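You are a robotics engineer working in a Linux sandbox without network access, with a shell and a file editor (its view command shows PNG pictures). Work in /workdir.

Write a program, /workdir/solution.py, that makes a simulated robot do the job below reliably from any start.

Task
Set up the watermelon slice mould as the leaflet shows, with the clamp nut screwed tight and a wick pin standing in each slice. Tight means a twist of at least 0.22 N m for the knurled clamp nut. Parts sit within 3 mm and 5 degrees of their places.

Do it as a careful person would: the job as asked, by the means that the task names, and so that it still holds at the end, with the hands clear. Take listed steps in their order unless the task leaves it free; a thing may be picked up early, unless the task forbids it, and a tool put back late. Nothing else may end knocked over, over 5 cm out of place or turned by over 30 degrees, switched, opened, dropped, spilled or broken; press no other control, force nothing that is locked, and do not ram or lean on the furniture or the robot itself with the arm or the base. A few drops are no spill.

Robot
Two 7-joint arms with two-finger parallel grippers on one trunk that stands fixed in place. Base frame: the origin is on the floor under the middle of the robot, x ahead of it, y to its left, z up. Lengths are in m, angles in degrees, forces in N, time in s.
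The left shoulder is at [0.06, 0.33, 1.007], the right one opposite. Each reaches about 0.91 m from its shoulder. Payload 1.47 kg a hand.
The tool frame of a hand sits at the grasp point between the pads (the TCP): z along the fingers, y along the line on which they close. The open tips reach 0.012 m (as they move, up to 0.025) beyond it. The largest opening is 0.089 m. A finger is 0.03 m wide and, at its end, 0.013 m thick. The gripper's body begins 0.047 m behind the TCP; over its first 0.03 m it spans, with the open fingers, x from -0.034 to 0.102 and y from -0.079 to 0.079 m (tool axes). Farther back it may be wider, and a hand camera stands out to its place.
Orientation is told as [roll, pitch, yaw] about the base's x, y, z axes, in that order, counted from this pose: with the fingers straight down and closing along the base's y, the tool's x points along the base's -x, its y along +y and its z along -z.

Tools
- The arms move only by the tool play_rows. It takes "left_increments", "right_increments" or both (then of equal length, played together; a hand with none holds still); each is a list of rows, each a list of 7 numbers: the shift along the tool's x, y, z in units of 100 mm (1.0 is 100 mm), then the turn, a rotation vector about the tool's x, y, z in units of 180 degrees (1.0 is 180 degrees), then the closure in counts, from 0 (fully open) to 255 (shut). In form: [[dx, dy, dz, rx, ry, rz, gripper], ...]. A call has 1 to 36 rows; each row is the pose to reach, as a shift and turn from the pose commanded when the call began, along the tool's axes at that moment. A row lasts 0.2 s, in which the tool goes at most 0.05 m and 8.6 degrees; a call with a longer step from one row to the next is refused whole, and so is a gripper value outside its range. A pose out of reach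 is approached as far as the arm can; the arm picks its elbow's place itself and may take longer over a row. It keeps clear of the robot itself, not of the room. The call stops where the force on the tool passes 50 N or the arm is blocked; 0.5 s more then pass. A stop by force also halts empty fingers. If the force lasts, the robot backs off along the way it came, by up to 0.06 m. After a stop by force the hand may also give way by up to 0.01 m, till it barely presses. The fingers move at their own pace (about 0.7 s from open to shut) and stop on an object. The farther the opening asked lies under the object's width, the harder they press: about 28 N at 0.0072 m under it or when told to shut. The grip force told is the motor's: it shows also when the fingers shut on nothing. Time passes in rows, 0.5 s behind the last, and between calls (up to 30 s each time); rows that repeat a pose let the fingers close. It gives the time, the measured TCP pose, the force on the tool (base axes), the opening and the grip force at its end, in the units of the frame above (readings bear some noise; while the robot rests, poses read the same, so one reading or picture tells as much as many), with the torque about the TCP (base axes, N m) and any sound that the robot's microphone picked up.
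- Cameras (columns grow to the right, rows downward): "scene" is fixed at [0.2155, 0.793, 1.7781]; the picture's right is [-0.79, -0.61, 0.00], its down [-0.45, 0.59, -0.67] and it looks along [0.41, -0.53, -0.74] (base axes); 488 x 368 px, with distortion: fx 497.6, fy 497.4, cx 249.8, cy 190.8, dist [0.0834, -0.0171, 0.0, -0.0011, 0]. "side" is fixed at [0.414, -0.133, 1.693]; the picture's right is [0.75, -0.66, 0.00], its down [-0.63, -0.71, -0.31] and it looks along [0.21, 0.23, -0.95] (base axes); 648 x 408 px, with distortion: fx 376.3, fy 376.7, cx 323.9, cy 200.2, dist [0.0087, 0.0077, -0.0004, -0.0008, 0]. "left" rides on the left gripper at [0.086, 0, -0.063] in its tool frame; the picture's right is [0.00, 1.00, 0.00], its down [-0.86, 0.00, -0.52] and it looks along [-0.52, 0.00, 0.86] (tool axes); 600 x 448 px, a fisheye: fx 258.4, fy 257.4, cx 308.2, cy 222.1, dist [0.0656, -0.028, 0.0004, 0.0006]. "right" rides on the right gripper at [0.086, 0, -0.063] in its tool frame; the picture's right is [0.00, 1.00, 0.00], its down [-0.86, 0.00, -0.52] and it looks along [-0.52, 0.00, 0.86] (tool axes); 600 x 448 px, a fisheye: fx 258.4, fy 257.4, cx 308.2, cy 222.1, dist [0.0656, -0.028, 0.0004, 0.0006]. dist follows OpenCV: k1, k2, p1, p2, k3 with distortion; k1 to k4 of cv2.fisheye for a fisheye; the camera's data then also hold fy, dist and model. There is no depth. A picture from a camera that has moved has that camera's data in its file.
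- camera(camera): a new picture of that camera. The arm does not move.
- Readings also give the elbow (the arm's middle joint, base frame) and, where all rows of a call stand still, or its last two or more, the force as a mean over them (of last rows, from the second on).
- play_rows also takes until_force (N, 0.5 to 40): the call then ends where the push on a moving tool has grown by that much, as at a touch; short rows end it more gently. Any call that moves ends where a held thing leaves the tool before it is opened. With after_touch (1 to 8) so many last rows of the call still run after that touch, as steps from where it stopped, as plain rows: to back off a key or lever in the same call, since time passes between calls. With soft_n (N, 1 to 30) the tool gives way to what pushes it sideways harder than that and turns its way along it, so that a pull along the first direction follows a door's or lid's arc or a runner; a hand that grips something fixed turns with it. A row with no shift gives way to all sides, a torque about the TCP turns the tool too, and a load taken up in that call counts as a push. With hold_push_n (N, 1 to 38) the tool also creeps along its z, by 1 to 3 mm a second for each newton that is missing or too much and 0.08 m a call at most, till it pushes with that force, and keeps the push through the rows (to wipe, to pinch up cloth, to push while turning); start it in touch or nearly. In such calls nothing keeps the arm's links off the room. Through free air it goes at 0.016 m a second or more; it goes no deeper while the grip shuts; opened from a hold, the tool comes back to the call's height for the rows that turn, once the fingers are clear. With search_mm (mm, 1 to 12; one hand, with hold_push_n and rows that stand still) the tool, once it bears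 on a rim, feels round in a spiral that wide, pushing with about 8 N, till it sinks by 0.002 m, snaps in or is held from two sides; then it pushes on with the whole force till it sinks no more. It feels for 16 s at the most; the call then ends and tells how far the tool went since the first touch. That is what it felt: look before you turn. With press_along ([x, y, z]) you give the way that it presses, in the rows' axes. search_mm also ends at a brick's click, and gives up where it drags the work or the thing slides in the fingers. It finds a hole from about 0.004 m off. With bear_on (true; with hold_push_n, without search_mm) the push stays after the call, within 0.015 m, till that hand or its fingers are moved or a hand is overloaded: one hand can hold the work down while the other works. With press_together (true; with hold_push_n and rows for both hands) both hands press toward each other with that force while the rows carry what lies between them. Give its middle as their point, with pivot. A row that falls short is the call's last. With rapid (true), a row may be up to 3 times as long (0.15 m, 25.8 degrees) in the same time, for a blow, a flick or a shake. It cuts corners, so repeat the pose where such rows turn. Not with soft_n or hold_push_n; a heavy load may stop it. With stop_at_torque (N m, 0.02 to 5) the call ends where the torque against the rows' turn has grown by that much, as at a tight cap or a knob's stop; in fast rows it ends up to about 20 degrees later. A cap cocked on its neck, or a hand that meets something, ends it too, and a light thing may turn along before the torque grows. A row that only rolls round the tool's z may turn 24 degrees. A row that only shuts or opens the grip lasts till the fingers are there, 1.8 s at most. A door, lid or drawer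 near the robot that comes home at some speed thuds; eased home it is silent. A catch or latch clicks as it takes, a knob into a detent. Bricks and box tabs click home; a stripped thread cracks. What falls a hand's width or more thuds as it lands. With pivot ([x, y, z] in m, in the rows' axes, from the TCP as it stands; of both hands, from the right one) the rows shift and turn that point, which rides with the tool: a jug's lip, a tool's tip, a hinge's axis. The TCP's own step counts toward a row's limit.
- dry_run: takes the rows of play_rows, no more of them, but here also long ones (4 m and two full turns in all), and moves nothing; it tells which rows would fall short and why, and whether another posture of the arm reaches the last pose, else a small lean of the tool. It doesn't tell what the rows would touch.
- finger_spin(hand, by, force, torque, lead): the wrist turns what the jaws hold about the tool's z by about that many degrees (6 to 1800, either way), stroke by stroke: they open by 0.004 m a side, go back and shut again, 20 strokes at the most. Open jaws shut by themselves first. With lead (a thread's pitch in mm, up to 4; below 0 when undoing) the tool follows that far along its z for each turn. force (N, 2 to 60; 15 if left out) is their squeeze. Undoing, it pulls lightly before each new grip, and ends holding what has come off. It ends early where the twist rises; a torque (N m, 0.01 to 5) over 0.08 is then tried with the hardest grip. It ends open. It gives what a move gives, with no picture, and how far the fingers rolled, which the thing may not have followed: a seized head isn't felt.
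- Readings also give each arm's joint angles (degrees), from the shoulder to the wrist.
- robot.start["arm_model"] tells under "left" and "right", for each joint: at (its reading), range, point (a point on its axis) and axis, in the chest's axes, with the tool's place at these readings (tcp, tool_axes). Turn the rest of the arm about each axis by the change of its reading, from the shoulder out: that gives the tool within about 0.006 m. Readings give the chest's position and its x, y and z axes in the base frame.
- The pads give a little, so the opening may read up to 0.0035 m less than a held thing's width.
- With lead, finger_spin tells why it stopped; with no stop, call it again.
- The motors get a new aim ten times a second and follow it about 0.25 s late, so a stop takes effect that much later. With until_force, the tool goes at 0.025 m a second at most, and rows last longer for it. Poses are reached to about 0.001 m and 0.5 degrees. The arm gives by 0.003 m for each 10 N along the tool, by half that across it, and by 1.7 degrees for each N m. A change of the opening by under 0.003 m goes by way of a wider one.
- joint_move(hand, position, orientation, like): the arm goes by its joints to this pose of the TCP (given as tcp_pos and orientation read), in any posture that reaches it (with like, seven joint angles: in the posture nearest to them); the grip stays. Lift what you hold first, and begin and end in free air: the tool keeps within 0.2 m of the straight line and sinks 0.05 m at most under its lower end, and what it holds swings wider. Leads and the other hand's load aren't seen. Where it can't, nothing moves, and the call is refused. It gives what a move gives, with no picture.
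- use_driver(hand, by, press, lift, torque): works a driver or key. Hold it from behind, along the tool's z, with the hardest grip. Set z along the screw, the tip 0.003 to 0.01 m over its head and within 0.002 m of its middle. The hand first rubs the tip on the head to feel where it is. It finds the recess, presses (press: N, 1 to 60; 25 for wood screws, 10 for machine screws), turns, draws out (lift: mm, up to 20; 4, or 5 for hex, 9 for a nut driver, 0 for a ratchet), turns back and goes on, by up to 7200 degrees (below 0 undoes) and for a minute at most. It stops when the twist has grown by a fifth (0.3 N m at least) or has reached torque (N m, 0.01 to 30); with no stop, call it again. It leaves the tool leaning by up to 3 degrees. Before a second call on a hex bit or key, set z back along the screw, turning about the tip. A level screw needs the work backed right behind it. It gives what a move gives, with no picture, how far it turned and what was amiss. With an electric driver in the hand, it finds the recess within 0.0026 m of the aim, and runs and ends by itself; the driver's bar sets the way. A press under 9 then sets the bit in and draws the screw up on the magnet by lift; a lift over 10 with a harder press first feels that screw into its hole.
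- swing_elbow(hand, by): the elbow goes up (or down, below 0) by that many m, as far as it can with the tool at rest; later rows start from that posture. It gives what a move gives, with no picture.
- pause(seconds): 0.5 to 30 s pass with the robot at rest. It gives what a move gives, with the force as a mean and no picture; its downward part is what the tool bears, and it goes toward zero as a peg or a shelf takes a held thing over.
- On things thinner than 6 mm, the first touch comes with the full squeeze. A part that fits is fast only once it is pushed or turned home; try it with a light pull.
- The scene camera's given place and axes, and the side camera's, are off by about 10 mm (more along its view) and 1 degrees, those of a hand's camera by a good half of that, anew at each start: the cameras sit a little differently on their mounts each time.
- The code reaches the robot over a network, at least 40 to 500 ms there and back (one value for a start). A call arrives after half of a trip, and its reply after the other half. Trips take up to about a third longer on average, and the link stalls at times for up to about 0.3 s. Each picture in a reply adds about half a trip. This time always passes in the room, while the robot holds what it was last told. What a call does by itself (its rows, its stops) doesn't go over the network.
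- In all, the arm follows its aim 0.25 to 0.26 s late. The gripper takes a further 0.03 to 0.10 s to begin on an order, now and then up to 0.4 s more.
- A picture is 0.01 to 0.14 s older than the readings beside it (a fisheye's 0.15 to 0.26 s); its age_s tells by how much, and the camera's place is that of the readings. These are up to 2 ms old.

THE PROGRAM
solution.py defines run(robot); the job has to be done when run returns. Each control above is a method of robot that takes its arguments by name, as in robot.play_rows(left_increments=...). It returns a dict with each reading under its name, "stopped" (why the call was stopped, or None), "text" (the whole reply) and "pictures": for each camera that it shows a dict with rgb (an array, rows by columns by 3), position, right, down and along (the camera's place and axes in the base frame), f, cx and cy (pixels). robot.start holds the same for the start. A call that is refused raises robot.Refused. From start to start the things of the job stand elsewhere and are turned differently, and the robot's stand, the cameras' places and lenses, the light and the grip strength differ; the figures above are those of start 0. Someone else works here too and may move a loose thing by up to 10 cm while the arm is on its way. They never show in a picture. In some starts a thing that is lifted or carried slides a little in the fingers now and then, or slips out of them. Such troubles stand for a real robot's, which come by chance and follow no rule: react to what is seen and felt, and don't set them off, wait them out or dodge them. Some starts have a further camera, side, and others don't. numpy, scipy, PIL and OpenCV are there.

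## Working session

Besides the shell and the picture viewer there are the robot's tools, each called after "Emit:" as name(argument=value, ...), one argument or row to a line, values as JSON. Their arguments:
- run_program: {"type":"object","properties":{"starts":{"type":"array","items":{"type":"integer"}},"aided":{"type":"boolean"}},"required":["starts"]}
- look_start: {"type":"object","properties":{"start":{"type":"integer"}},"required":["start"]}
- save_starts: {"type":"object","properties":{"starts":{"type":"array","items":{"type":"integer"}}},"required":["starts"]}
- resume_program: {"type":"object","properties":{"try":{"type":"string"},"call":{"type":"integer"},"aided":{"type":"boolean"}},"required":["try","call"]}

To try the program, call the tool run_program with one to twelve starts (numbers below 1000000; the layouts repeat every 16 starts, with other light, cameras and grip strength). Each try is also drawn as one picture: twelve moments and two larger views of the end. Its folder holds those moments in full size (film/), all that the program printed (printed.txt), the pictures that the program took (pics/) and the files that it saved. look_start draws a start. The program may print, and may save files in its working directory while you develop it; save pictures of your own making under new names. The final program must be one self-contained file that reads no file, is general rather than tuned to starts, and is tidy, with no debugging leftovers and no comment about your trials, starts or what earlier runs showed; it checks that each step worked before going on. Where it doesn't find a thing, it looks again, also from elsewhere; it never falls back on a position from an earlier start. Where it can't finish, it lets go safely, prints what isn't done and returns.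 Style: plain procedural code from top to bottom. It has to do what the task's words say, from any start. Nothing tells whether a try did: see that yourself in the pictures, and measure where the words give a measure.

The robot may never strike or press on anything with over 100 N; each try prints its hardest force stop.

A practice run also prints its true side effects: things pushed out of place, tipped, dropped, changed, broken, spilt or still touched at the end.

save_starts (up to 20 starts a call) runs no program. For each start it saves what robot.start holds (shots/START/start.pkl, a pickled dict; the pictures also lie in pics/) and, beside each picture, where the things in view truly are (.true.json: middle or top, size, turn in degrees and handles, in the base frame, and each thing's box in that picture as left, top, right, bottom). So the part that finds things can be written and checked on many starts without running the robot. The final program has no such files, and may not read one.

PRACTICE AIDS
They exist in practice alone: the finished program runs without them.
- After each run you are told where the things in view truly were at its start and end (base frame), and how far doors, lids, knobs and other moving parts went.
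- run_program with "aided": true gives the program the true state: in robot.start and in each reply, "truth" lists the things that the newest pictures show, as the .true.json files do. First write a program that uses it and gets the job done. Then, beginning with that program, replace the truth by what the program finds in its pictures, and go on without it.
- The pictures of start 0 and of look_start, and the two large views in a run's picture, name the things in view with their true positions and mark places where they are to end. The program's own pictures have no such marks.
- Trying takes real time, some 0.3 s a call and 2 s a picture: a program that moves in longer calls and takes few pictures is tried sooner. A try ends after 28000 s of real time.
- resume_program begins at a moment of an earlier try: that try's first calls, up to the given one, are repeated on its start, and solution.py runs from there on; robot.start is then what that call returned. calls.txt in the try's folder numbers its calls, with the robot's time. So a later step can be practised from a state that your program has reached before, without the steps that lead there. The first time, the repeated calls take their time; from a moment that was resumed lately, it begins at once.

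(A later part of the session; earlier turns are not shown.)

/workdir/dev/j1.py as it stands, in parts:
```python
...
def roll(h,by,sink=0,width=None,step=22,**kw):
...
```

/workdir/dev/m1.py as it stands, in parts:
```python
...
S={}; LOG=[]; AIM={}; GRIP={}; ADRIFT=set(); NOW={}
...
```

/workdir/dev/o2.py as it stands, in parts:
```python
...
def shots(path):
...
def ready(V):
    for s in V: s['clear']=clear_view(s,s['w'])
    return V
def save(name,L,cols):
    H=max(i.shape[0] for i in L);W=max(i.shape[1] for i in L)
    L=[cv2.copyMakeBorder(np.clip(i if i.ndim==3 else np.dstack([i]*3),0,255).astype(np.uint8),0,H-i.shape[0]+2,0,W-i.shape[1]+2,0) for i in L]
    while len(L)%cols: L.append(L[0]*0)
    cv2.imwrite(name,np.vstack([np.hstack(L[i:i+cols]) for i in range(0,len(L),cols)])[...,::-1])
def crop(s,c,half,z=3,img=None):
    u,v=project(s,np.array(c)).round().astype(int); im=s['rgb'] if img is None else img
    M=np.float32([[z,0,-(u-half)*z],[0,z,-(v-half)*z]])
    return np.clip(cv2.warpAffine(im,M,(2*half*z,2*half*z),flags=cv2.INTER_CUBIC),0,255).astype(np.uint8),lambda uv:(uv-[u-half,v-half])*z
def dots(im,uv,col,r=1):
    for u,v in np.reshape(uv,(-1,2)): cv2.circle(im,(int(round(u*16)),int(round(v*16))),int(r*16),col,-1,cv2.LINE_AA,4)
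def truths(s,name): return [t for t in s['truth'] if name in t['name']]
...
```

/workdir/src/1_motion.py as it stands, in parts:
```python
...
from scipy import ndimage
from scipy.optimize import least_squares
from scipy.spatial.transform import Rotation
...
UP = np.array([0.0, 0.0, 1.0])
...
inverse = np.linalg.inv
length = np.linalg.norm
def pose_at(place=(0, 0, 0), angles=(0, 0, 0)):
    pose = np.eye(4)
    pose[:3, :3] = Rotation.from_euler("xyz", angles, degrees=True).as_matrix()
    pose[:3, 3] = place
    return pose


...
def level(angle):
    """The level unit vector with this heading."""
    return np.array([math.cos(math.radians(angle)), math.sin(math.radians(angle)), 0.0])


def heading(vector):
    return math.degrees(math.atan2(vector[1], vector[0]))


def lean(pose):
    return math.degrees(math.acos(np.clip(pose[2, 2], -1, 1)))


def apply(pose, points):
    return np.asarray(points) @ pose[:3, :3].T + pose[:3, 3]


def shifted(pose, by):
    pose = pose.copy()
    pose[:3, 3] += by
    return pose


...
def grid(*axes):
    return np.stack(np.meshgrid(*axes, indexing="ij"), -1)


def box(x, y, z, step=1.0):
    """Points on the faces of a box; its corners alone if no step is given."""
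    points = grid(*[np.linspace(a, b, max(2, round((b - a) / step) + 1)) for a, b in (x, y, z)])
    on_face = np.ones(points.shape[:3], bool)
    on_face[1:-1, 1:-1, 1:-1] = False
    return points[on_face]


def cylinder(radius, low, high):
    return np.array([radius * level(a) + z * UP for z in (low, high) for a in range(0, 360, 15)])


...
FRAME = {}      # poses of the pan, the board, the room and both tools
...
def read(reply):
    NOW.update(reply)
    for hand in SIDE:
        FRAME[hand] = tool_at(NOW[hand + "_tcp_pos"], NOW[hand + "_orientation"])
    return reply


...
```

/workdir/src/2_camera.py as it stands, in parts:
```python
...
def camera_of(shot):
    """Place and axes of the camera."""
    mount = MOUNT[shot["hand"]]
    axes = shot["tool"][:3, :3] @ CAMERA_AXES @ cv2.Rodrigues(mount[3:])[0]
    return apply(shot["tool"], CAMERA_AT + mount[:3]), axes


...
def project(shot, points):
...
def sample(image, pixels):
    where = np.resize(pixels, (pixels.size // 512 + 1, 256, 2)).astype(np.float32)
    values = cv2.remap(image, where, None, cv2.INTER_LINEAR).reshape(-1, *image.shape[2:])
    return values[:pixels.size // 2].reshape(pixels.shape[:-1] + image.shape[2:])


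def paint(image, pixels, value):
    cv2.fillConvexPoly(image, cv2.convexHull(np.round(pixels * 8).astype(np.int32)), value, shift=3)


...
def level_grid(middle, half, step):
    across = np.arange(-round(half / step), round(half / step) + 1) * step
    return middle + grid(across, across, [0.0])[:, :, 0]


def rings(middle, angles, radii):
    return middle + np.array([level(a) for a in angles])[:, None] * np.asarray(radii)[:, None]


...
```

View /workdir/v/a.png

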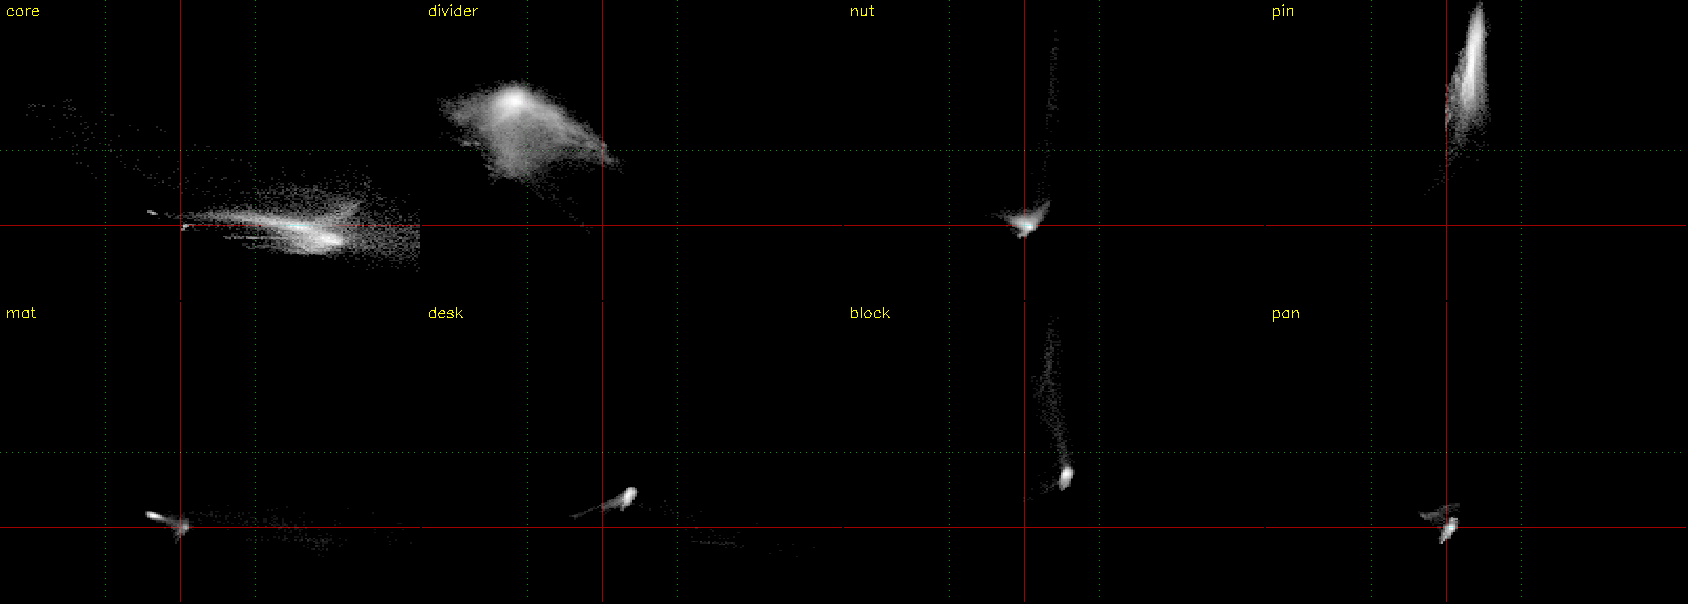

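```bash
cd /workdir/src && cat > 3_things.py <<'E'
# ---------------------------------------------------------------- the things of the job

# Convex pieces. The first piece of a part is the one that shows its colour best.
SHAPES = {
    "core": [cylinder(0.017, 0, 0.032)],
    "divider": [box((-0.03, 0.03), (-0.001, 0.001), (0, 0.032)), box((-0.012, 0.012), (-0.001, 0.001), (0.032, 0.048))],
    "nut": [cylinder(0.016, 0.02, 0.038), cylinder(0.019, 0, 0.003), cylinder(0.008, 0.003, 0.02)],
    "pin": [cylinder(0.006, 0.045, 0.06)],
    "board": [box((-0.02, 0.06), (0.107, 0.323), (0, 0.018)), box((-0.065, 0.025), (-0.29, -0.14), (0, 0.014))],
}
DESK = -0.009
ROUND_THE_BOARD = [
    box((-0.5, 0.6), (-0.8, 0.8), (DESK, DESK)),
    box((-0.105, 0.205), (-0.35, 0.35), (DESK, 0)),
    box((-0.6, 0.6), (-0.8, -0.57), (0, 0.6)),      # the wall beside the desk
    *[box((0.23 + 0.012 * k, 0.5), (-0.4, 0.4), (0, 0.012 + 0.021 * k)) for k in range(12)],    # the leaflet
]
PAN_PIECES = [
    cylinder(0.075, 0, PAN_FLOOR), cylinder(0.006, 0, 0.058),
    *[rings(RIM_HEIGHT * UP, [a, a + 15], [0.0703, 0.0778]).reshape(-1, 3) for a in range(0, 360, 15)],
]
STORES = {
    "divider": [pose_at((0.02, 0.125 + 0.036 * k, 0)) for k in range(6)],
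    "pin": [pose_at((x, y, 0)) for y in (-0.16, -0.215, -0.27) for x in (0.01, -0.05)],
}
SEATS = {
    "core": [pose_at(PAN_FLOOR * UP, [0, 0, 30])],
    "divider": [pose_at(0.0425 * level(a) + PAN_FLOOR * UP, [0, 0, a]) for a in (270, 330, 30, 90, 210, 150)],
    "nut": [pose_at(0.054 * UP)],
    "pin": [pose_at(0.048 * level(a) + 0.005 * UP) for a in (60, 120, 0, 180, 300, 240)],
}
PARTS = []      # each has its kind, the frame that it is on, and its pose in that frame


def pose_of(part):
    return FRAME[part["on"]] @ part["pose"]


def note_pose(part, frame, pose):
    part.update(on=frame, pose=inverse(FRAME[frame]) @ pose)


def middle_of(kind, pose):
    return apply(pose, SHAPES[kind][0].mean(0))


def pieces_of(kind, pose):
    return [apply(pose, piece) for piece in SHAPES[kind]]


def surroundings(part):
    """The convex pieces of everything that lies on the desk, but for this part."""
    pieces = [apply(FRAME["board"], piece) for piece in ROUND_THE_BOARD]
    pieces += [apply(FRAME["pan"], piece) for piece in PAN_PIECES]
    if part["kind"] != "board":
        pieces += pieces_of("board", FRAME["board"])
    for other in PARTS:
        if other is not part and other["on"] in ("pan", "board", "room"):
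            pieces += pieces_of(other["kind"], pose_of(other))
    return pieces


def map_cell(points):
    return (points[..., :2] - [0.1, -0.9]) / 0.0015


def height_map(part):
    heights = np.zeros((1200, 800), np.float32)
    for piece in sorted(surroundings(part), key=lambda piece: piece[:, 2].max()):
        paint(heights, map_cell(piece), float(piece[:, 2].max()))
    return heights


def ground(heights, points):
    cell = np.clip(np.round(map_cell(points)).astype(int), 0, [799, 1199])
    return heights[cell[..., 1], cell[..., 0]]


def in_sight(shot, points, heights):
    way = camera_of(shot)[0] - points
    way /= length(way, axis=-1, keepdims=True)
    seen = sample(shot["clear"], project(shot, points)) > 0.99
    for distance in np.r_[0.002:0.04:0.002, 0.04:0.1:0.003]:
        probe = points + distance * way
        seen &= probe[..., 2] > ground(heights, probe)
    return seen


# ---------------------------------------------------------------- seeing parts

STANDING = np.array([0.006, 0.006, 0.0001, 0.2, 0.2, 6])    # how far a pose may be off: shifts, then turns
ANYHOW = np.array([0.01, 0.01, 0.01, 20, 20, 20])


def belonging(shot, kind):
    """For each pixel, from 0 to 1, how clearly it has the colour of this kind of thing."""
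    if kind not in shot:
        r, g, b = np.moveaxis(np.log(cv2.GaussianBlur(shot["rgb"], (0, 0), 0.7) * BALANCE[shot["hand"]] + 8), 2, 0)
        red, yellow = r - g, g - b
        dark = np.percentile(g[shot["clear"] > 0], 70) - g
        margins = {"core": [(red - yellow - 0.22) / 0.25],
                   "divider": [(yellow - red - 0.52) / 0.35, (0.04 - red) / 0.15],
                   "pin": [(yellow - 0.6) / 0.35, (red + 0.04) / 0.15],
                   "nut": [(dark - 0.45) / 0.25, (0.15 - abs(red)) / 0.08, (0.17 - abs(yellow)) / 0.08],
                   "board": [(red - 0.05) / 0.2, (yellow - 0.15) / 0.15, (0.7 - yellow) / 0.2]}[kind]
        shot[kind] = np.clip(0.5 + np.min(margins, 0), 0, 1).astype(np.float32)
    return shot[kind]


def contour(shot, piece):
    """Points all round the outline of a convex piece, as the camera sees it."""
    eye, axes = camera_of(shot)
    local = (piece - eye) @ axes
    order = cv2.convexHull(np.float32(1000 * local[:, :2] / np.maximum(local[:, 2:], 0.01)), returnPoints=False)[:, 0]
    corners = piece[np.r_[order, order[0]]]
    along = np.r_[0, np.cumsum(length(np.diff(project(shot, corners), axis=0), axis=1))]
    marks = np.linspace(0, along[-1], max(8, round(along[-1] / 1.5)), endpoint=False)
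    return np.stack([np.interp(marks, along, corners[:, i]) for i in range(3)], -1)


def silhouette(shot, pieces):
    mask = np.zeros(shot["clear"].shape, np.float32)
    for piece in pieces:
        paint(mask, project(shot, contour(shot, piece)), 1)
    return mask


def look_alikes(shot, part):
    """Where the picture shows other known parts of the same kind."""
    others = [other for other in PARTS if other["kind"] == part["kind"] and other is not part and other["on"]]
    mask = silhouette(shot, [piece for other in others for piece in pieces_of(other["kind"], pose_of(other))])
    return cv2.dilate(mask, np.ones((3, 3)))


def outline_edges(shot, kind, pose, heights, others, reach):
    """Visible points of a part's outline, their outward directions, and how far out the picture has the edge."""
    pieces = pieces_of(kind, pose)
    loops = [contour(shot, piece) for piece in pieces]
    along = np.vstack([np.roll(project(shot, loop), -1, 0) - np.roll(project(shot, loop), 1, 0) for loop in loops])
    outward = along[:, ::-1] * [1, -1] / (length(along, axis=1, keepdims=True) + 1e-9)
    points = np.vstack(loops)
    outside = project(shot, points) + 2.5 * outward
    usable = (sample(silhouette(shot, pieces) + others, outside) < 0.5) & (sample(shot["clear"], outside) > 0.99)
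    usable &= in_sight(shot, points, heights)
    points, outward = points[usable], outward[usable]
    offsets = np.arange(-reach - 2, reach + 2.1, 0.2)
    pixels = project(shot, points)[:, None] + offsets[:, None] * outward[:, None]
    ends = -5 * ndimage.gaussian_filter1d(sample(belonging(shot, kind), pixels), 4, 1, 1, mode="nearest")
    ends *= ndimage.minimum_filter1d(sample(shot["clear"], pixels), 15, 1) * (np.abs(offsets) <= reach + 0.5)
    rough = offsets[(ends * (1 - 0.5 * np.abs(offsets) / (reach + 2))).argmax(1)]
    sharpness = length(ndimage.gaussian_filter1d(sample(shot["rgb"], pixels), 3, 1, 1, mode="nearest"), axis=2)
    edge = offsets[(sharpness * np.exp(-0.5 * ((offsets - rough[:, None]) / 1.3) ** 2)).argmax(1)]
    return points, outward, np.where(ends.max(1) > 0.1, edge, np.nan)


def matches(shots, part, pose):
    """For each picture: the visible points of the outline, and the share of them that it bears out."""
    heights = height_map(part)
    edges = [outline_edges(shot, part["kind"], pose, heights, look_alikes(shot, part), 3)[2] for shot in shots]
    return np.array([(len(edge), (np.abs(edge) < 1.3).sum() / max(1, len(edge))) for edge in edges])


def fit(shots, part, pose, spread, reaches=(10, 5, 3, 2), about=None):
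    """The pose near this one whose outline fits the pictures best. The spread is in the axes of about."""
    def changed(x):
        return about @ pose_at(x[:3] * spread[:3], x[3:] * spread[3:]) @ inverse(about) @ pose

    def misfit(x):
        now = changed(x)
        errors = np.concatenate([((project(shot, apply(now, points)) - pixels) * outward).sum(1)
                                 for shot, points, outward, pixels in edges]) / tolerance
        return np.r_[np.sign(errors) * np.sqrt(np.log1p(errors ** 2)) * 0.5, x]

    about = pose if about is None else about
    heights, others, x = height_map(part), [look_alikes(shot, part) for shot in shots], np.zeros(6)
    for reach in reaches:
        edges, tolerance = [], 0.3 * reach
        for shot, mask in zip(shots, others):
            points, outward, edge = outline_edges(shot, part["kind"], changed(x), heights, mask, reach)
            points, outward, edge = (values[np.isfinite(edge)] for values in (points, outward, edge))
            edges.append((shot, apply(inverse(changed(x)), points), outward,
                          project(shot, points) + edge[:, None] * outward))
        x = least_squares(misfit, x, max_nfev=6).x
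    return changed(x)


def fit_core_face(shots, pose):
    """The pose of the core from the grooves and the bore in its top face."""
    face = level_grid(0.032 * UP, 0.018, 0.0006).reshape(-1, 3)
    face = face[length(face[:, :2], axis=1) < 0.018]
    spokes = face @ np.array([level(a) for a in range(0, 360, 30)]).T
    groove = ((spokes[:, ::2] > 0.0123) & (np.abs(np.roll(spokes, 3, 1)[:, ::2]) < 0.0021)).any(1)
    solid = ~groove & (spokes[:, 1::2].max(1) > 0.0066) & (length(face[:, :2], axis=1) < 0.0165)
    redness = [cv2.GaussianBlur(shot["rgb"][..., 0] - shot["rgb"][..., 1], (0, 0), 0.7) for shot in shots]

    def misfit(x):
        points = apply(pose @ pose_at([x[0] / 1000, x[1] / 1000, 0], [0, 0, x[2]]), face)
        seen = [sample(image, project(shot, points)) for shot, image in zip(shots, redness)]
        return np.concatenate([(s - s.mean()) / (s.std() + 1) - (solid - solid.mean()) / solid.std() for s in seen])

    x = min(([0, 0, yaw] for yaw in range(-30, 30, 3)), key=lambda x: length(misfit(x)))
    x = minimize(lambda x: length(misfit(x)), x, method="Nelder-Mead",
                 options={"initial_simplex": x + np.diag([1, 1, 3, 0])[:, :3], "xatol": 0.03}).x
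    return pose @ pose_at([x[0] / 1000, x[1] / 1000, 0], [0, 0, x[2]])


def evidence(shots, part, points):
    """For each point: the pictures that show the part's colour there, less twice those that show none."""
    heights = height_map(part)
    coloured, known = [], []
    for shot in shots:
        pixels, others = project(shot, points), look_alikes(shot, part)
        image = cv2.dilate(belonging(shot, part["kind"]), np.ones((3, 3))) * shot["clear"]
        known.append(sample(cv2.dilate(others, np.ones((3, 3))), pixels) > 0.5)
        coloured.append((sample(image, pixels) > 0.5) & ~known[-1])
    likely = (np.sum(coloured, 0) >= min(2, len(shots))) & (points[..., 2] > ground(heights, points) - 0.001)
    score = np.full(likely.shape, -2.0)
    score[likely] = sum(np.where(yes[likely], 1, -2.0 * ~unsure[likely]) * in_sight(shot, points[likely], heights)
                        for shot, yes, unsure in zip(shots, coloured, known))
    return score


def sightings(shots, part):
    """Places on the desk where the pictures agree on the part's colour, the clearest first."""
    points = apply(FRAME["board"], grid(np.arange(-0.14, 0.24, 0.004), np.arange(-0.56, 0.44, 0.004),
                                        np.arange(DESK + 0.001, 0.075, 0.0045)))
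    score = evidence(shots, part, points)
    labels, count = ndimage.label(score >= 2, np.ones((3, 3, 3)))
    blobs = sorted(range(1, count + 1), key=lambda i: -((score[labels == i] - 1) ** 2).sum())
    return [np.average(points[labels == i], 0, (score[labels == i] - 1) ** 2) for i in blobs[:4]]


def fit_quality(shots, part, pose):
    """From 0 to 1: how well a pose explains both the edges and the colour in the pictures."""
    counts, shares = matches(shots, part, pose).T
    inside = near = 1e-9
    for shot in shots:
        mask = cv2.dilate(silhouette(shot, pieces_of(part["kind"], pose)), np.ones((3, 3)))
        colour = (belonging(shot, part["kind"]) > 0.7) * shot["clear"] * (1 - look_alikes(shot, part))
        inside += (colour * mask).sum()
        near += (colour * cv2.dilate(mask, np.ones((21, 21)))).sum()
    return counts @ shares / (counts.sum() + 20) * inside / near


def search_pose(shots, part, place):
    """The pose of a part that stands, leans or lies about this place, and its quality."""
    kind, across = part["kind"], np.arange(-0.05, 0.0501, 0.002)
    cloud = place + grid(across, across, across)
    score = evidence(shots, part, cloud)
    body = np.vstack([piece.mean(0) + (piece - piece.mean(0)) * share
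                      for piece in SHAPES[kind] for share in (0.3, 0.6, 0.9)]) - SHAPES[kind][0].mean(0)
    spots = np.argwhere(score >= max(2, 0.6 * score.max()))
    spots = spots[::len(spots) // 250 + 1]
    guesses = []
    for tilt in range(0, 181 if len(spots) else 0, 15):
        for yaw in np.linspace(0, 360, max(1, round(20 * math.sin(math.radians(tilt)))), endpoint=False):
            for spin in range(0, 180, 15) if kind == "divider" else [0]:
                pose = pose_at(angles=[0, tilt, yaw]) @ pose_at(angles=[0, 0, spin])
                cells = np.clip(spots[:, None] + np.round(apply(pose, body) / 0.002).astype(int), 0, len(across) - 1)
                worth = score[tuple(cells.T)].mean(0)
                spot = cloud[tuple(spots[worth.argmax()])]
                guesses.append((worth.max(), shifted(pose, spot - middle_of(kind, pose))))
    tried, best = [], (None, 0.0)
    for _, pose in sorted(guesses, key=lambda guess: -guess[0]):
        if len(tried) < 10 and all(length((pose - other)[:3, :3]) > 0.55 for other in tried):
            tried.append(pose)
            pose = fit(shots, part, pose, ANYHOW, (8, 5, 3), pose_at(middle_of(kind, pose)))
            best = max(best, (pose, fit_quality(shots, part, pose)), key=lambda found: found[1])
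    return best


E
cd /workdir; sed -i 's/^from scipy.optimize import least_squares/from scipy.optimize import least_squares, minimize/' src/1_motion.py
cat >> dev/o2.py <<'E'
def tpose(t): return pose_at([*t['centre'][:2],t['foot_top_z'][0]],[0,0,t['yaw']])
def setup(k):
    C=pickle.load(open('v/cal.pkl','rb'))[k]; MOUNT.update(C[0]); BALANCE.update(C[1]); GLARE.update(C[2])
    FRAME.update(pan=C[3],board=C[3],room=np.eye(4)); PARTS[:]=[dict(kind=kd,on='board',pose=p) for kd in STORES for p in STORES[kd]]
def overlay(s,part,pose,half=50,z=4):
    im,f=crop(s,middle_of(part['kind'],pose),half,z); P,N,e=outline_edges(s,part['kind'],pose,height_map(part),look_alikes(s,part),3)
    uv=project(s,P); ok=np.isfinite(e); dots(im,f(uv[ok]),(255,255,0),1); dots(im,f(uv[~ok]),(0,0,255),1); dots(im,f(uv[ok]+N[ok]*e[ok,None]),(255,0,255),1); return im
E
cat > /tmp/a.py <<'E'
exec(open('dev/o2.py').read())
L=[]
for k in range(200,212):
    setup(k); V=ready(shots(f'runs/015_start{k}/log.pkl')[:13]); t0=time.time()
    B=dict(kind='board'); b=fit(V[:11],B,FRAME['board'],STANDING); print(k,'board',((b-FRAME['pan'])[:3,3]*1000).round(2),round(heading(b[:,0]),2),matches(V[:11],B,b)[:,1].round(1),round(time.time()-t0,1))
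    for kind in('core','nut'):
        t0=time.time(); part=dict(kind=kind,on=None); T=truths(V[0],kind)[0]; S=sightings(V[:11],part); t1=time.time()
        pose,q=search_pose(V[:11],part,S[0]) if S else (None,0)
        print('   ',kind,len(S),((S[0]-T['centre'])*1000).round() if S else None,'q %.2f'%q,((pose[:3,3]-tpose(T)[:3,3])*1000).round(1),round(lean(pose)),round(t1-t0,1),round(time.time()-t1,1))
    if k in(200,204,208):
        L.append(overlay(V[2],B,b,150,2)); L.append(overlay(V[0],B,b,150,2))
save('v/a.png',L,3)
E
python3 /tmp/a.py
```

```text
200 board [ 0.02  3.33 -0.07] -0.13 [0.8 0.6 0.7 0.7 0.6 0.6 0.8 0.7 0.7 0.8 0.5] 1.3
    core 2 [-0. -1.  5.] q 0.91 [ 1.2  1.5 -1. ] 3 1.0 6.2
    nut 4 [-2.  3.  4.] q 0.89 [ 1.  -2.  -1.8] 5 1.5 7.7
201 board [-0.03  3.8  -0.09] 0.0 [0.7 0.6 0.7 0.7 0.6 0.6 0.7 0.7 0.7 0.8 0.4] 1.3
    core 4 [ 2. -0.  5.] q 0.85 [-0.1 -0.  30. ] 175 1.0 5.5
    nut 4 [-2.  5.  4.] q 0.82 [ 0.4 -0.3 -0.5] 0 1.3 6.7
202 board [-0.16  2.91 -0.06] 0.01 [0.8 0.5 0.8 0.7 0.5 0.5 0.6 0.6 0.7 0.7 0.5] 1.1
    core 1 [-1. -0.  5.] q 0.78 [-0.5 -0.2 31.6] 178 0.7 5.6
    nut 4 [4. 7. 3.] q 0.87 [ 0.2 -0.5 -0.4] 4 1.1 6.9
203 board [-0.05  3.16  0.01] -0.02 [0.7 0.5 0.7 0.7 0.7 0.6 0.8 0.7 0.7 0.8 0.5] 1.3
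    core 2 [ 2. -0.  5.] q 0.87 [-0.2  1.3 -0.3] 2 1.0 5.7
    nut 4 [-2. -1.  2.] q 0.94 [ 0.4  0.6 -1.5] 1 1.5 7.4
204 board [-0.08  3.36  0.04] 0.02 [0.8 0.7 0.7 0.7 0.6 0.6 0.7 0.7 0.7 0.8 0.4] 1.2
    core 3 [-1.  1.  5.] q 0.83 [ 0.5  0.  29.9] 176 0.9 5.6
    nut 4 [3. 4. 2.] q 0.84 [ 1.  -0.4 -1.2] 2 1.2 6.8
205 board [0.16 0.24 0.01] 0.01 [0.7 0.8 0.6 0.5 0.1 0.6 0.6 0.9 0.5 0.6 0.8] 1.1
    core 1 [1. 0. 2.] q 0.77 [ 0.2  0.3 31.4] 178 0.8 6.0
    nut 4 [-0.  3. -3.] q 0.82 [ 1.5 -0.7 -0.3] 3 1.2 7.0
206 board [0.09 3.1  0.02] 0.04 [0.8 0.6 0.7 0.6 0.6 0.6 0.7 0.7 0.7 0.8 0.5] 1.2
    core 2 [-1. -4.  3.] q 0.91 [ 1.3  3.3 -1.8] 8 0.9 5.7
    nut 4 [-2.  5.  3.] q 0.86 [ 0.6 -2.3 -2.2] 5 1.2 6.8
207 board [-0.02  2.96 -0.03] -0.05 [0.8 0.6 0.7 0.7 0.5 0.6 0.6 0.7 0.7 0.8 0.4] 1.2
    core 4 [-1.  3.  5.] q 0.83 [-0.3 -0.2  0. ] 2 0.8 5.6
    nut 4 [-4.  8.  6.] q 0.82 [-0.1 -2.6 -2. ] 8 1.4 6.8
208 board [-0.04  3.82 -0.12] -0.1 [0.7 0.6 0.7 0.7 0.7 0.6 0.6 0.7 0.7 0.8 0.4] 1.2
    core 2 [ 1. -3.  5.] q 0.86 [ 0.2  3.5 -1.2] 9 0.8 5.1
    nut 4 [-2.  3.  3.] q 0.90 [ 1.6 -1.8 -2.1] 5 1.2 7.0
209 board [-0.05  3.42 -0.08] -0.03 [0.8 0.6 0.6 0.7 0.5 0.6 0.8 0.7 0.7 0.8 0.6] 1.3
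    core 1 [-2. -5.  9.] q 0.89 [0.8 2.2 1.6] 11 0.9 5.3
    nut 4 [4. 3. 3.] q 0.88 [-0.2 -0.6 -1.6] 3 1.3 7.3
210 board [ 0.01  2.95 -0.12] -0.03 [0.8 0.6 0.8 0.7 0.6 0.5 0.5 0.7 0.7 0.8 0.4] 1.2
    core 2 [ 1. -5.  4.] q 0.92 [ 0.3 16.1 22.9] 87 0.8 5.1
    nut 4 [-3. -3.  2.] q 0.89 [ 0.1  0.2 -0.5] 3 1.2 7.1
211 board [ 0.33 -1.59 -0.24] -0.08 [0.9 0.6 0.8 0.7 0.8 0.5 0.  0.9 0.6 0.6 1. ] 1.1
    core 4 [ 2. -1. -1.] q 0.84 [ 0.2  0.4 -0. ] 1 0.8 5.3
    nut 4 [-3. -4. -4.] q 0.85 [ 0.4 -0.1  0.6] 6 1.2 7.1
```

```bash
cd /workdir; ls; ls src dev; wc -l src/* dev/*.py; cat src/1_motion.py
```

```text
__pycache__
dev
pics
runs
shots
solution.py
src
start0
tools_mont.py
v
dev:
base0.py
base1.py
c1.py
c2.py
c3.py
c4.py
c5.py
c6.py
e1.py
e10.py
e11.py
e2.py
e3.py
e4.py
e5.py
e6.py
e7.py
e8.py
e9.py
j1.py
m1.py
o1.py
o2.py
off.py
p1.py
t1.py
t2.py
up.py
v1.py

src:
1_motion.py
2_camera.py
3_things.py
  229 src/1_motion.py
  242 src/2_camera.py
  271 src/3_things.py
   31 dev/base0.py
   53 dev/base1.py
    7 dev/c1.py
   41 dev/c2.py
   40 dev/c3.py
   20 dev/c4.py
   18 dev/c5.py
   17 dev/c6.py
   31 dev/e1.py
   37 dev/e10.py
   16 dev/e11.py
   27 dev/e2.py
   22 dev/e3.py
   28 dev/e4.py
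   20 dev/e5.py
   24 dev/e6.py
   33 dev/e7.py
   15 dev/e8.py
   31 dev/e9.py
  163 dev/j1.py
   67 dev/m1.py
   17 dev/o1.py
   39 dev/o2.py
   31 dev/off.py
   59 dev/p1.py
   22 dev/t1.py
   18 dev/t2.py
   15 dev/up.py
   91 dev/v1.py
 1775 total
"""Set up the watermelon slice mould: core, six dividers, clamp nut, six wick pins.

The hand cameras are calibrated on the rim of the pan. Each part is found by fitting
its outline, taken with a grasp that keeps the hand clear of everything else, and
felt into its place. A part that is moved, slides or falls is found and taken again.

Lengths are in m, angles in degrees. A pose is a 4 x 4 matrix; that of a part has its
origin in the middle of the part's foot, with z pointing to its top.
"""
import itertools
import math

import cv2
import numpy as np
from scipy import ndimage
from scipy.optimize import least_squares, minimize
from scipy.spatial.transform import Rotation


class Setback(Exception):
    """A step has not worked."""


# ---------------------------------------------------------------- poses

UP = np.array([0.0, 0.0, 1.0])
FINGERS_DOWN = np.diag([-1.0, 1.0, -1.0, 1.0])
inverse = np.linalg.inv
length = np.linalg.norm


def pose_at(place=(0, 0, 0), angles=(0, 0, 0)):
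    pose = np.eye(4)
    pose[:3, :3] = Rotation.from_euler("xyz", angles, degrees=True).as_matrix()
    pose[:3, 3] = place
    return pose


def tool_at(place, angles):
    return pose_at(place, angles) @ FINGERS_DOWN


def level(angle):
    """The level unit vector with this heading."""
    return np.array([math.cos(math.radians(angle)), math.sin(math.radians(angle)), 0.0])


def heading(vector):
    return math.degrees(math.atan2(vector[1], vector[0]))


def lean(pose):
    return math.degrees(math.acos(np.clip(pose[2, 2], -1, 1)))


def apply(pose, points):
    return np.asarray(points) @ pose[:3, :3].T + pose[:3, 3]


def shifted(pose, by):
    pose = pose.copy()
    pose[:3, 3] += by
    return pose


def turned(pose, vector, about):
    """The pose turned by a rotation vector (degrees) about a point."""
    turn = np.eye(4)
    turn[:3, :3] = Rotation.from_rotvec(np.radians(vector)).as_matrix()
    turn[:3, 3] = about - turn[:3, :3] @ about
    return turn @ pose


def grid(*axes):
    return np.stack(np.meshgrid(*axes, indexing="ij"), -1)


def box(x, y, z, step=1.0):
    """Points on the faces of a box; its corners alone if no step is given."""
    points = grid(*[np.linspace(a, b, max(2, round((b - a) / step) + 1)) for a, b in (x, y, z)])
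    on_face = np.ones(points.shape[:3], bool)
    on_face[1:-1, 1:-1, 1:-1] = False
    return points[on_face]


def cylinder(radius, low, high):
    return np.array([radius * level(a) + z * UP for z in (low, high) for a in range(0, 360, 15)])


# ---------------------------------------------------------------- the arms

SIDE = {"left": 1, "right": -1}
OTHER = {"left": "right", "right": "left"}
WIDEST = 0.0887
ROBOT = {}      # the link to the robot
NOW = {}        # the newest readings
FRAME = {}      # poses of the pan, the board, the room and both tools
AIM = {}        # the commanded pose of each tool
OPENING = {}    # the commanded opening of each gripper
ADRIFT = set()  # hands whose commanded pose is known only roughly, after a stop


def read(reply):
    NOW.update(reply)
    for hand in SIDE:
        FRAME[hand] = tool_at(NOW[hand + "_tcp_pos"], NOW[hand + "_orientation"])
    return reply


def call(control, **arguments):
    robot = ROBOT["link"]
    try:
        return read(getattr(robot, control)(**arguments))
    except robot.Refused as refusal:
        raise Setback(f"{control} was refused: {refusal}") from None


def shoulder(hand):
    return np.array([0.06, 0.33 * SIDE[hand], 1.007])


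def bearing(hand, place):
    return heading(place - shoulder(hand))


def angles_of(hand, pose):
    """Roll, pitch and yaw of a tool, the yaw counted from the end stop of the wrist."""
    roll, pitch, yaw = Rotation.from_matrix((pose @ FINGERS_DOWN)[:3, :3]).as_euler("xyz", degrees=True)
    start = bearing(hand, pose[:3, 3])
    return np.array([roll, pitch, start + (yaw - start) % 360])


def stretch(hand, pose):
    """How far the wrist is from the shoulder; the arm is straight at 0.649 m."""
    wrist = pose[:3, 3] - 0.2468 * pose[:3, 2] - shoulder(hand)
    return math.hypot(math.hypot(wrist[0], wrist[1]) - 0.076, wrist[2])


def steps_between(hand, start, end, step):
    a, b = angles_of(hand, start), angles_of(hand, end)
    way = end[:3, 3] - start[:3, 3]
    count = max(1, math.ceil(max(length(way) / step, np.abs(b - a).sum() / 8.4) - 1e-6))
    poses = []
    for share in np.arange(1, count) / count:
        pose = tool_at(start[:3, 3] + share * way, a + share * (b - a))
        too_far = max(0, stretch(hand, pose) - 0.647)
        poses.append(shifted(pose, -too_far * level(bearing(hand, pose[:3, 3]))))
    return poses + [end]


def row_to(hand, pose):
    change = inverse(AIM[hand]) @ pose
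    turn = Rotation.from_matrix(change[:3, :3]).as_rotvec() / math.pi
    return [float(v) for v in (*change[:3, 3] * 10, *turn, 255 * (1 - OPENING[hand] / WIDEST))]


def lose_aim():
    for hand in SIDE:
        AIM[hand] = FRAME[hand]
        ADRIFT.add(hand)


def move(hand, *way, opening=None, step=0.04, rest=0, **stops):
    """Go through these poses. Tells whether one of the stops asked for ended the move."""
    if opening is not None:
        OPENING[hand] = opening
    poses = [AIM[hand]]
    for pose in way:
        poses += steps_between(hand, poses[-1], pose, step)
    poses = poses[1 if way else 0:] + poses[-1:] * rest
    while poses:
        rows = [row_to(hand, pose) for pose in poses[:36]]
        rows = list(itertools.takewhile(lambda row: length(row[3:6]) < 0.94, rows))
        reply = call("play_rows", **{hand + "_increments": rows}, **stops)
        end, poses = poses[len(rows) - 1], poses[len(rows):]
        if reply["stopped"] and "on the row" in reply["stopped"]:
            line = end[:3, 3] - AIM[hand][:3, 3]
            share = (FRAME[hand] - AIM[hand])[:3, 3] @ line / max(line @ line, 1e-12)
            AIM[hand] = shifted(AIM[hand], share * line)
            return True
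        if reply["stopped"] or length((FRAME[hand] - end)[:3, 3]) > 0.02:
            lose_aim()
            if stops and "asked" in (reply["stopped"] or ""):
                return True
            raise Setback(reply["stopped"] or f"the {hand} hand fell short")
        AIM[hand] = end
    return False


def swing(hand, pose):
    """Go by the joints, into the posture with the elbow up. This also makes the aim exact."""
    roll, pitch, yaw = (float(a) for a in angles_of(hand, pose))
    toward = bearing(hand, pose[:3, 3])
    posture = [-SIDE[hand] * toward, 35, 0, 85, 0, 55, SIDE[hand] * (yaw - toward - 180)]
    reply = call("joint_move", hand=hand, position=pose[:3, 3].tolist(),
                 orientation=[roll, pitch, (yaw + 180) % 360 - 180], like=posture)
    if reply["stopped"]:
        lose_aim()
        raise Setback(reply["stopped"])
    AIM[hand] = pose
    ADRIFT.discard(hand)


def raised(pose, height):
    """The pose lifted, if need be, to this height over the board."""
    return shifted(pose, max(0, FRAME["pan"][2, 3] + height - pose[2, 3]) * UP)


def go(hand, pose, opening=None, rest=2):
    """Up, across and down, clear of everything on the board."""
    way = [raised(AIM[hand], 0.14), raised(pose, 0.14), pose]
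    if hand in ADRIFT or opening is not None and way[0][2, 3] > AIM[hand][2, 3]:
        move(hand, way.pop(0))
    if hand in ADRIFT:
        swing(hand, AIM[hand])
    move(hand, *way, opening=opening, rest=rest)


def park(hand):
    pose = tool_at([0.47, FRAME["pan"][1, 3] + 0.36 * SIDE[hand], FRAME["pan"][2, 3] + 0.24], [0, 0, 180])
    if length((AIM[hand] - pose)[:3, 3]) > 0.02:
        go(hand, pose, rest=0)


def travel(hand, pose, opening=None):
    park(OTHER[hand])
    go(hand, pose, opening)
```

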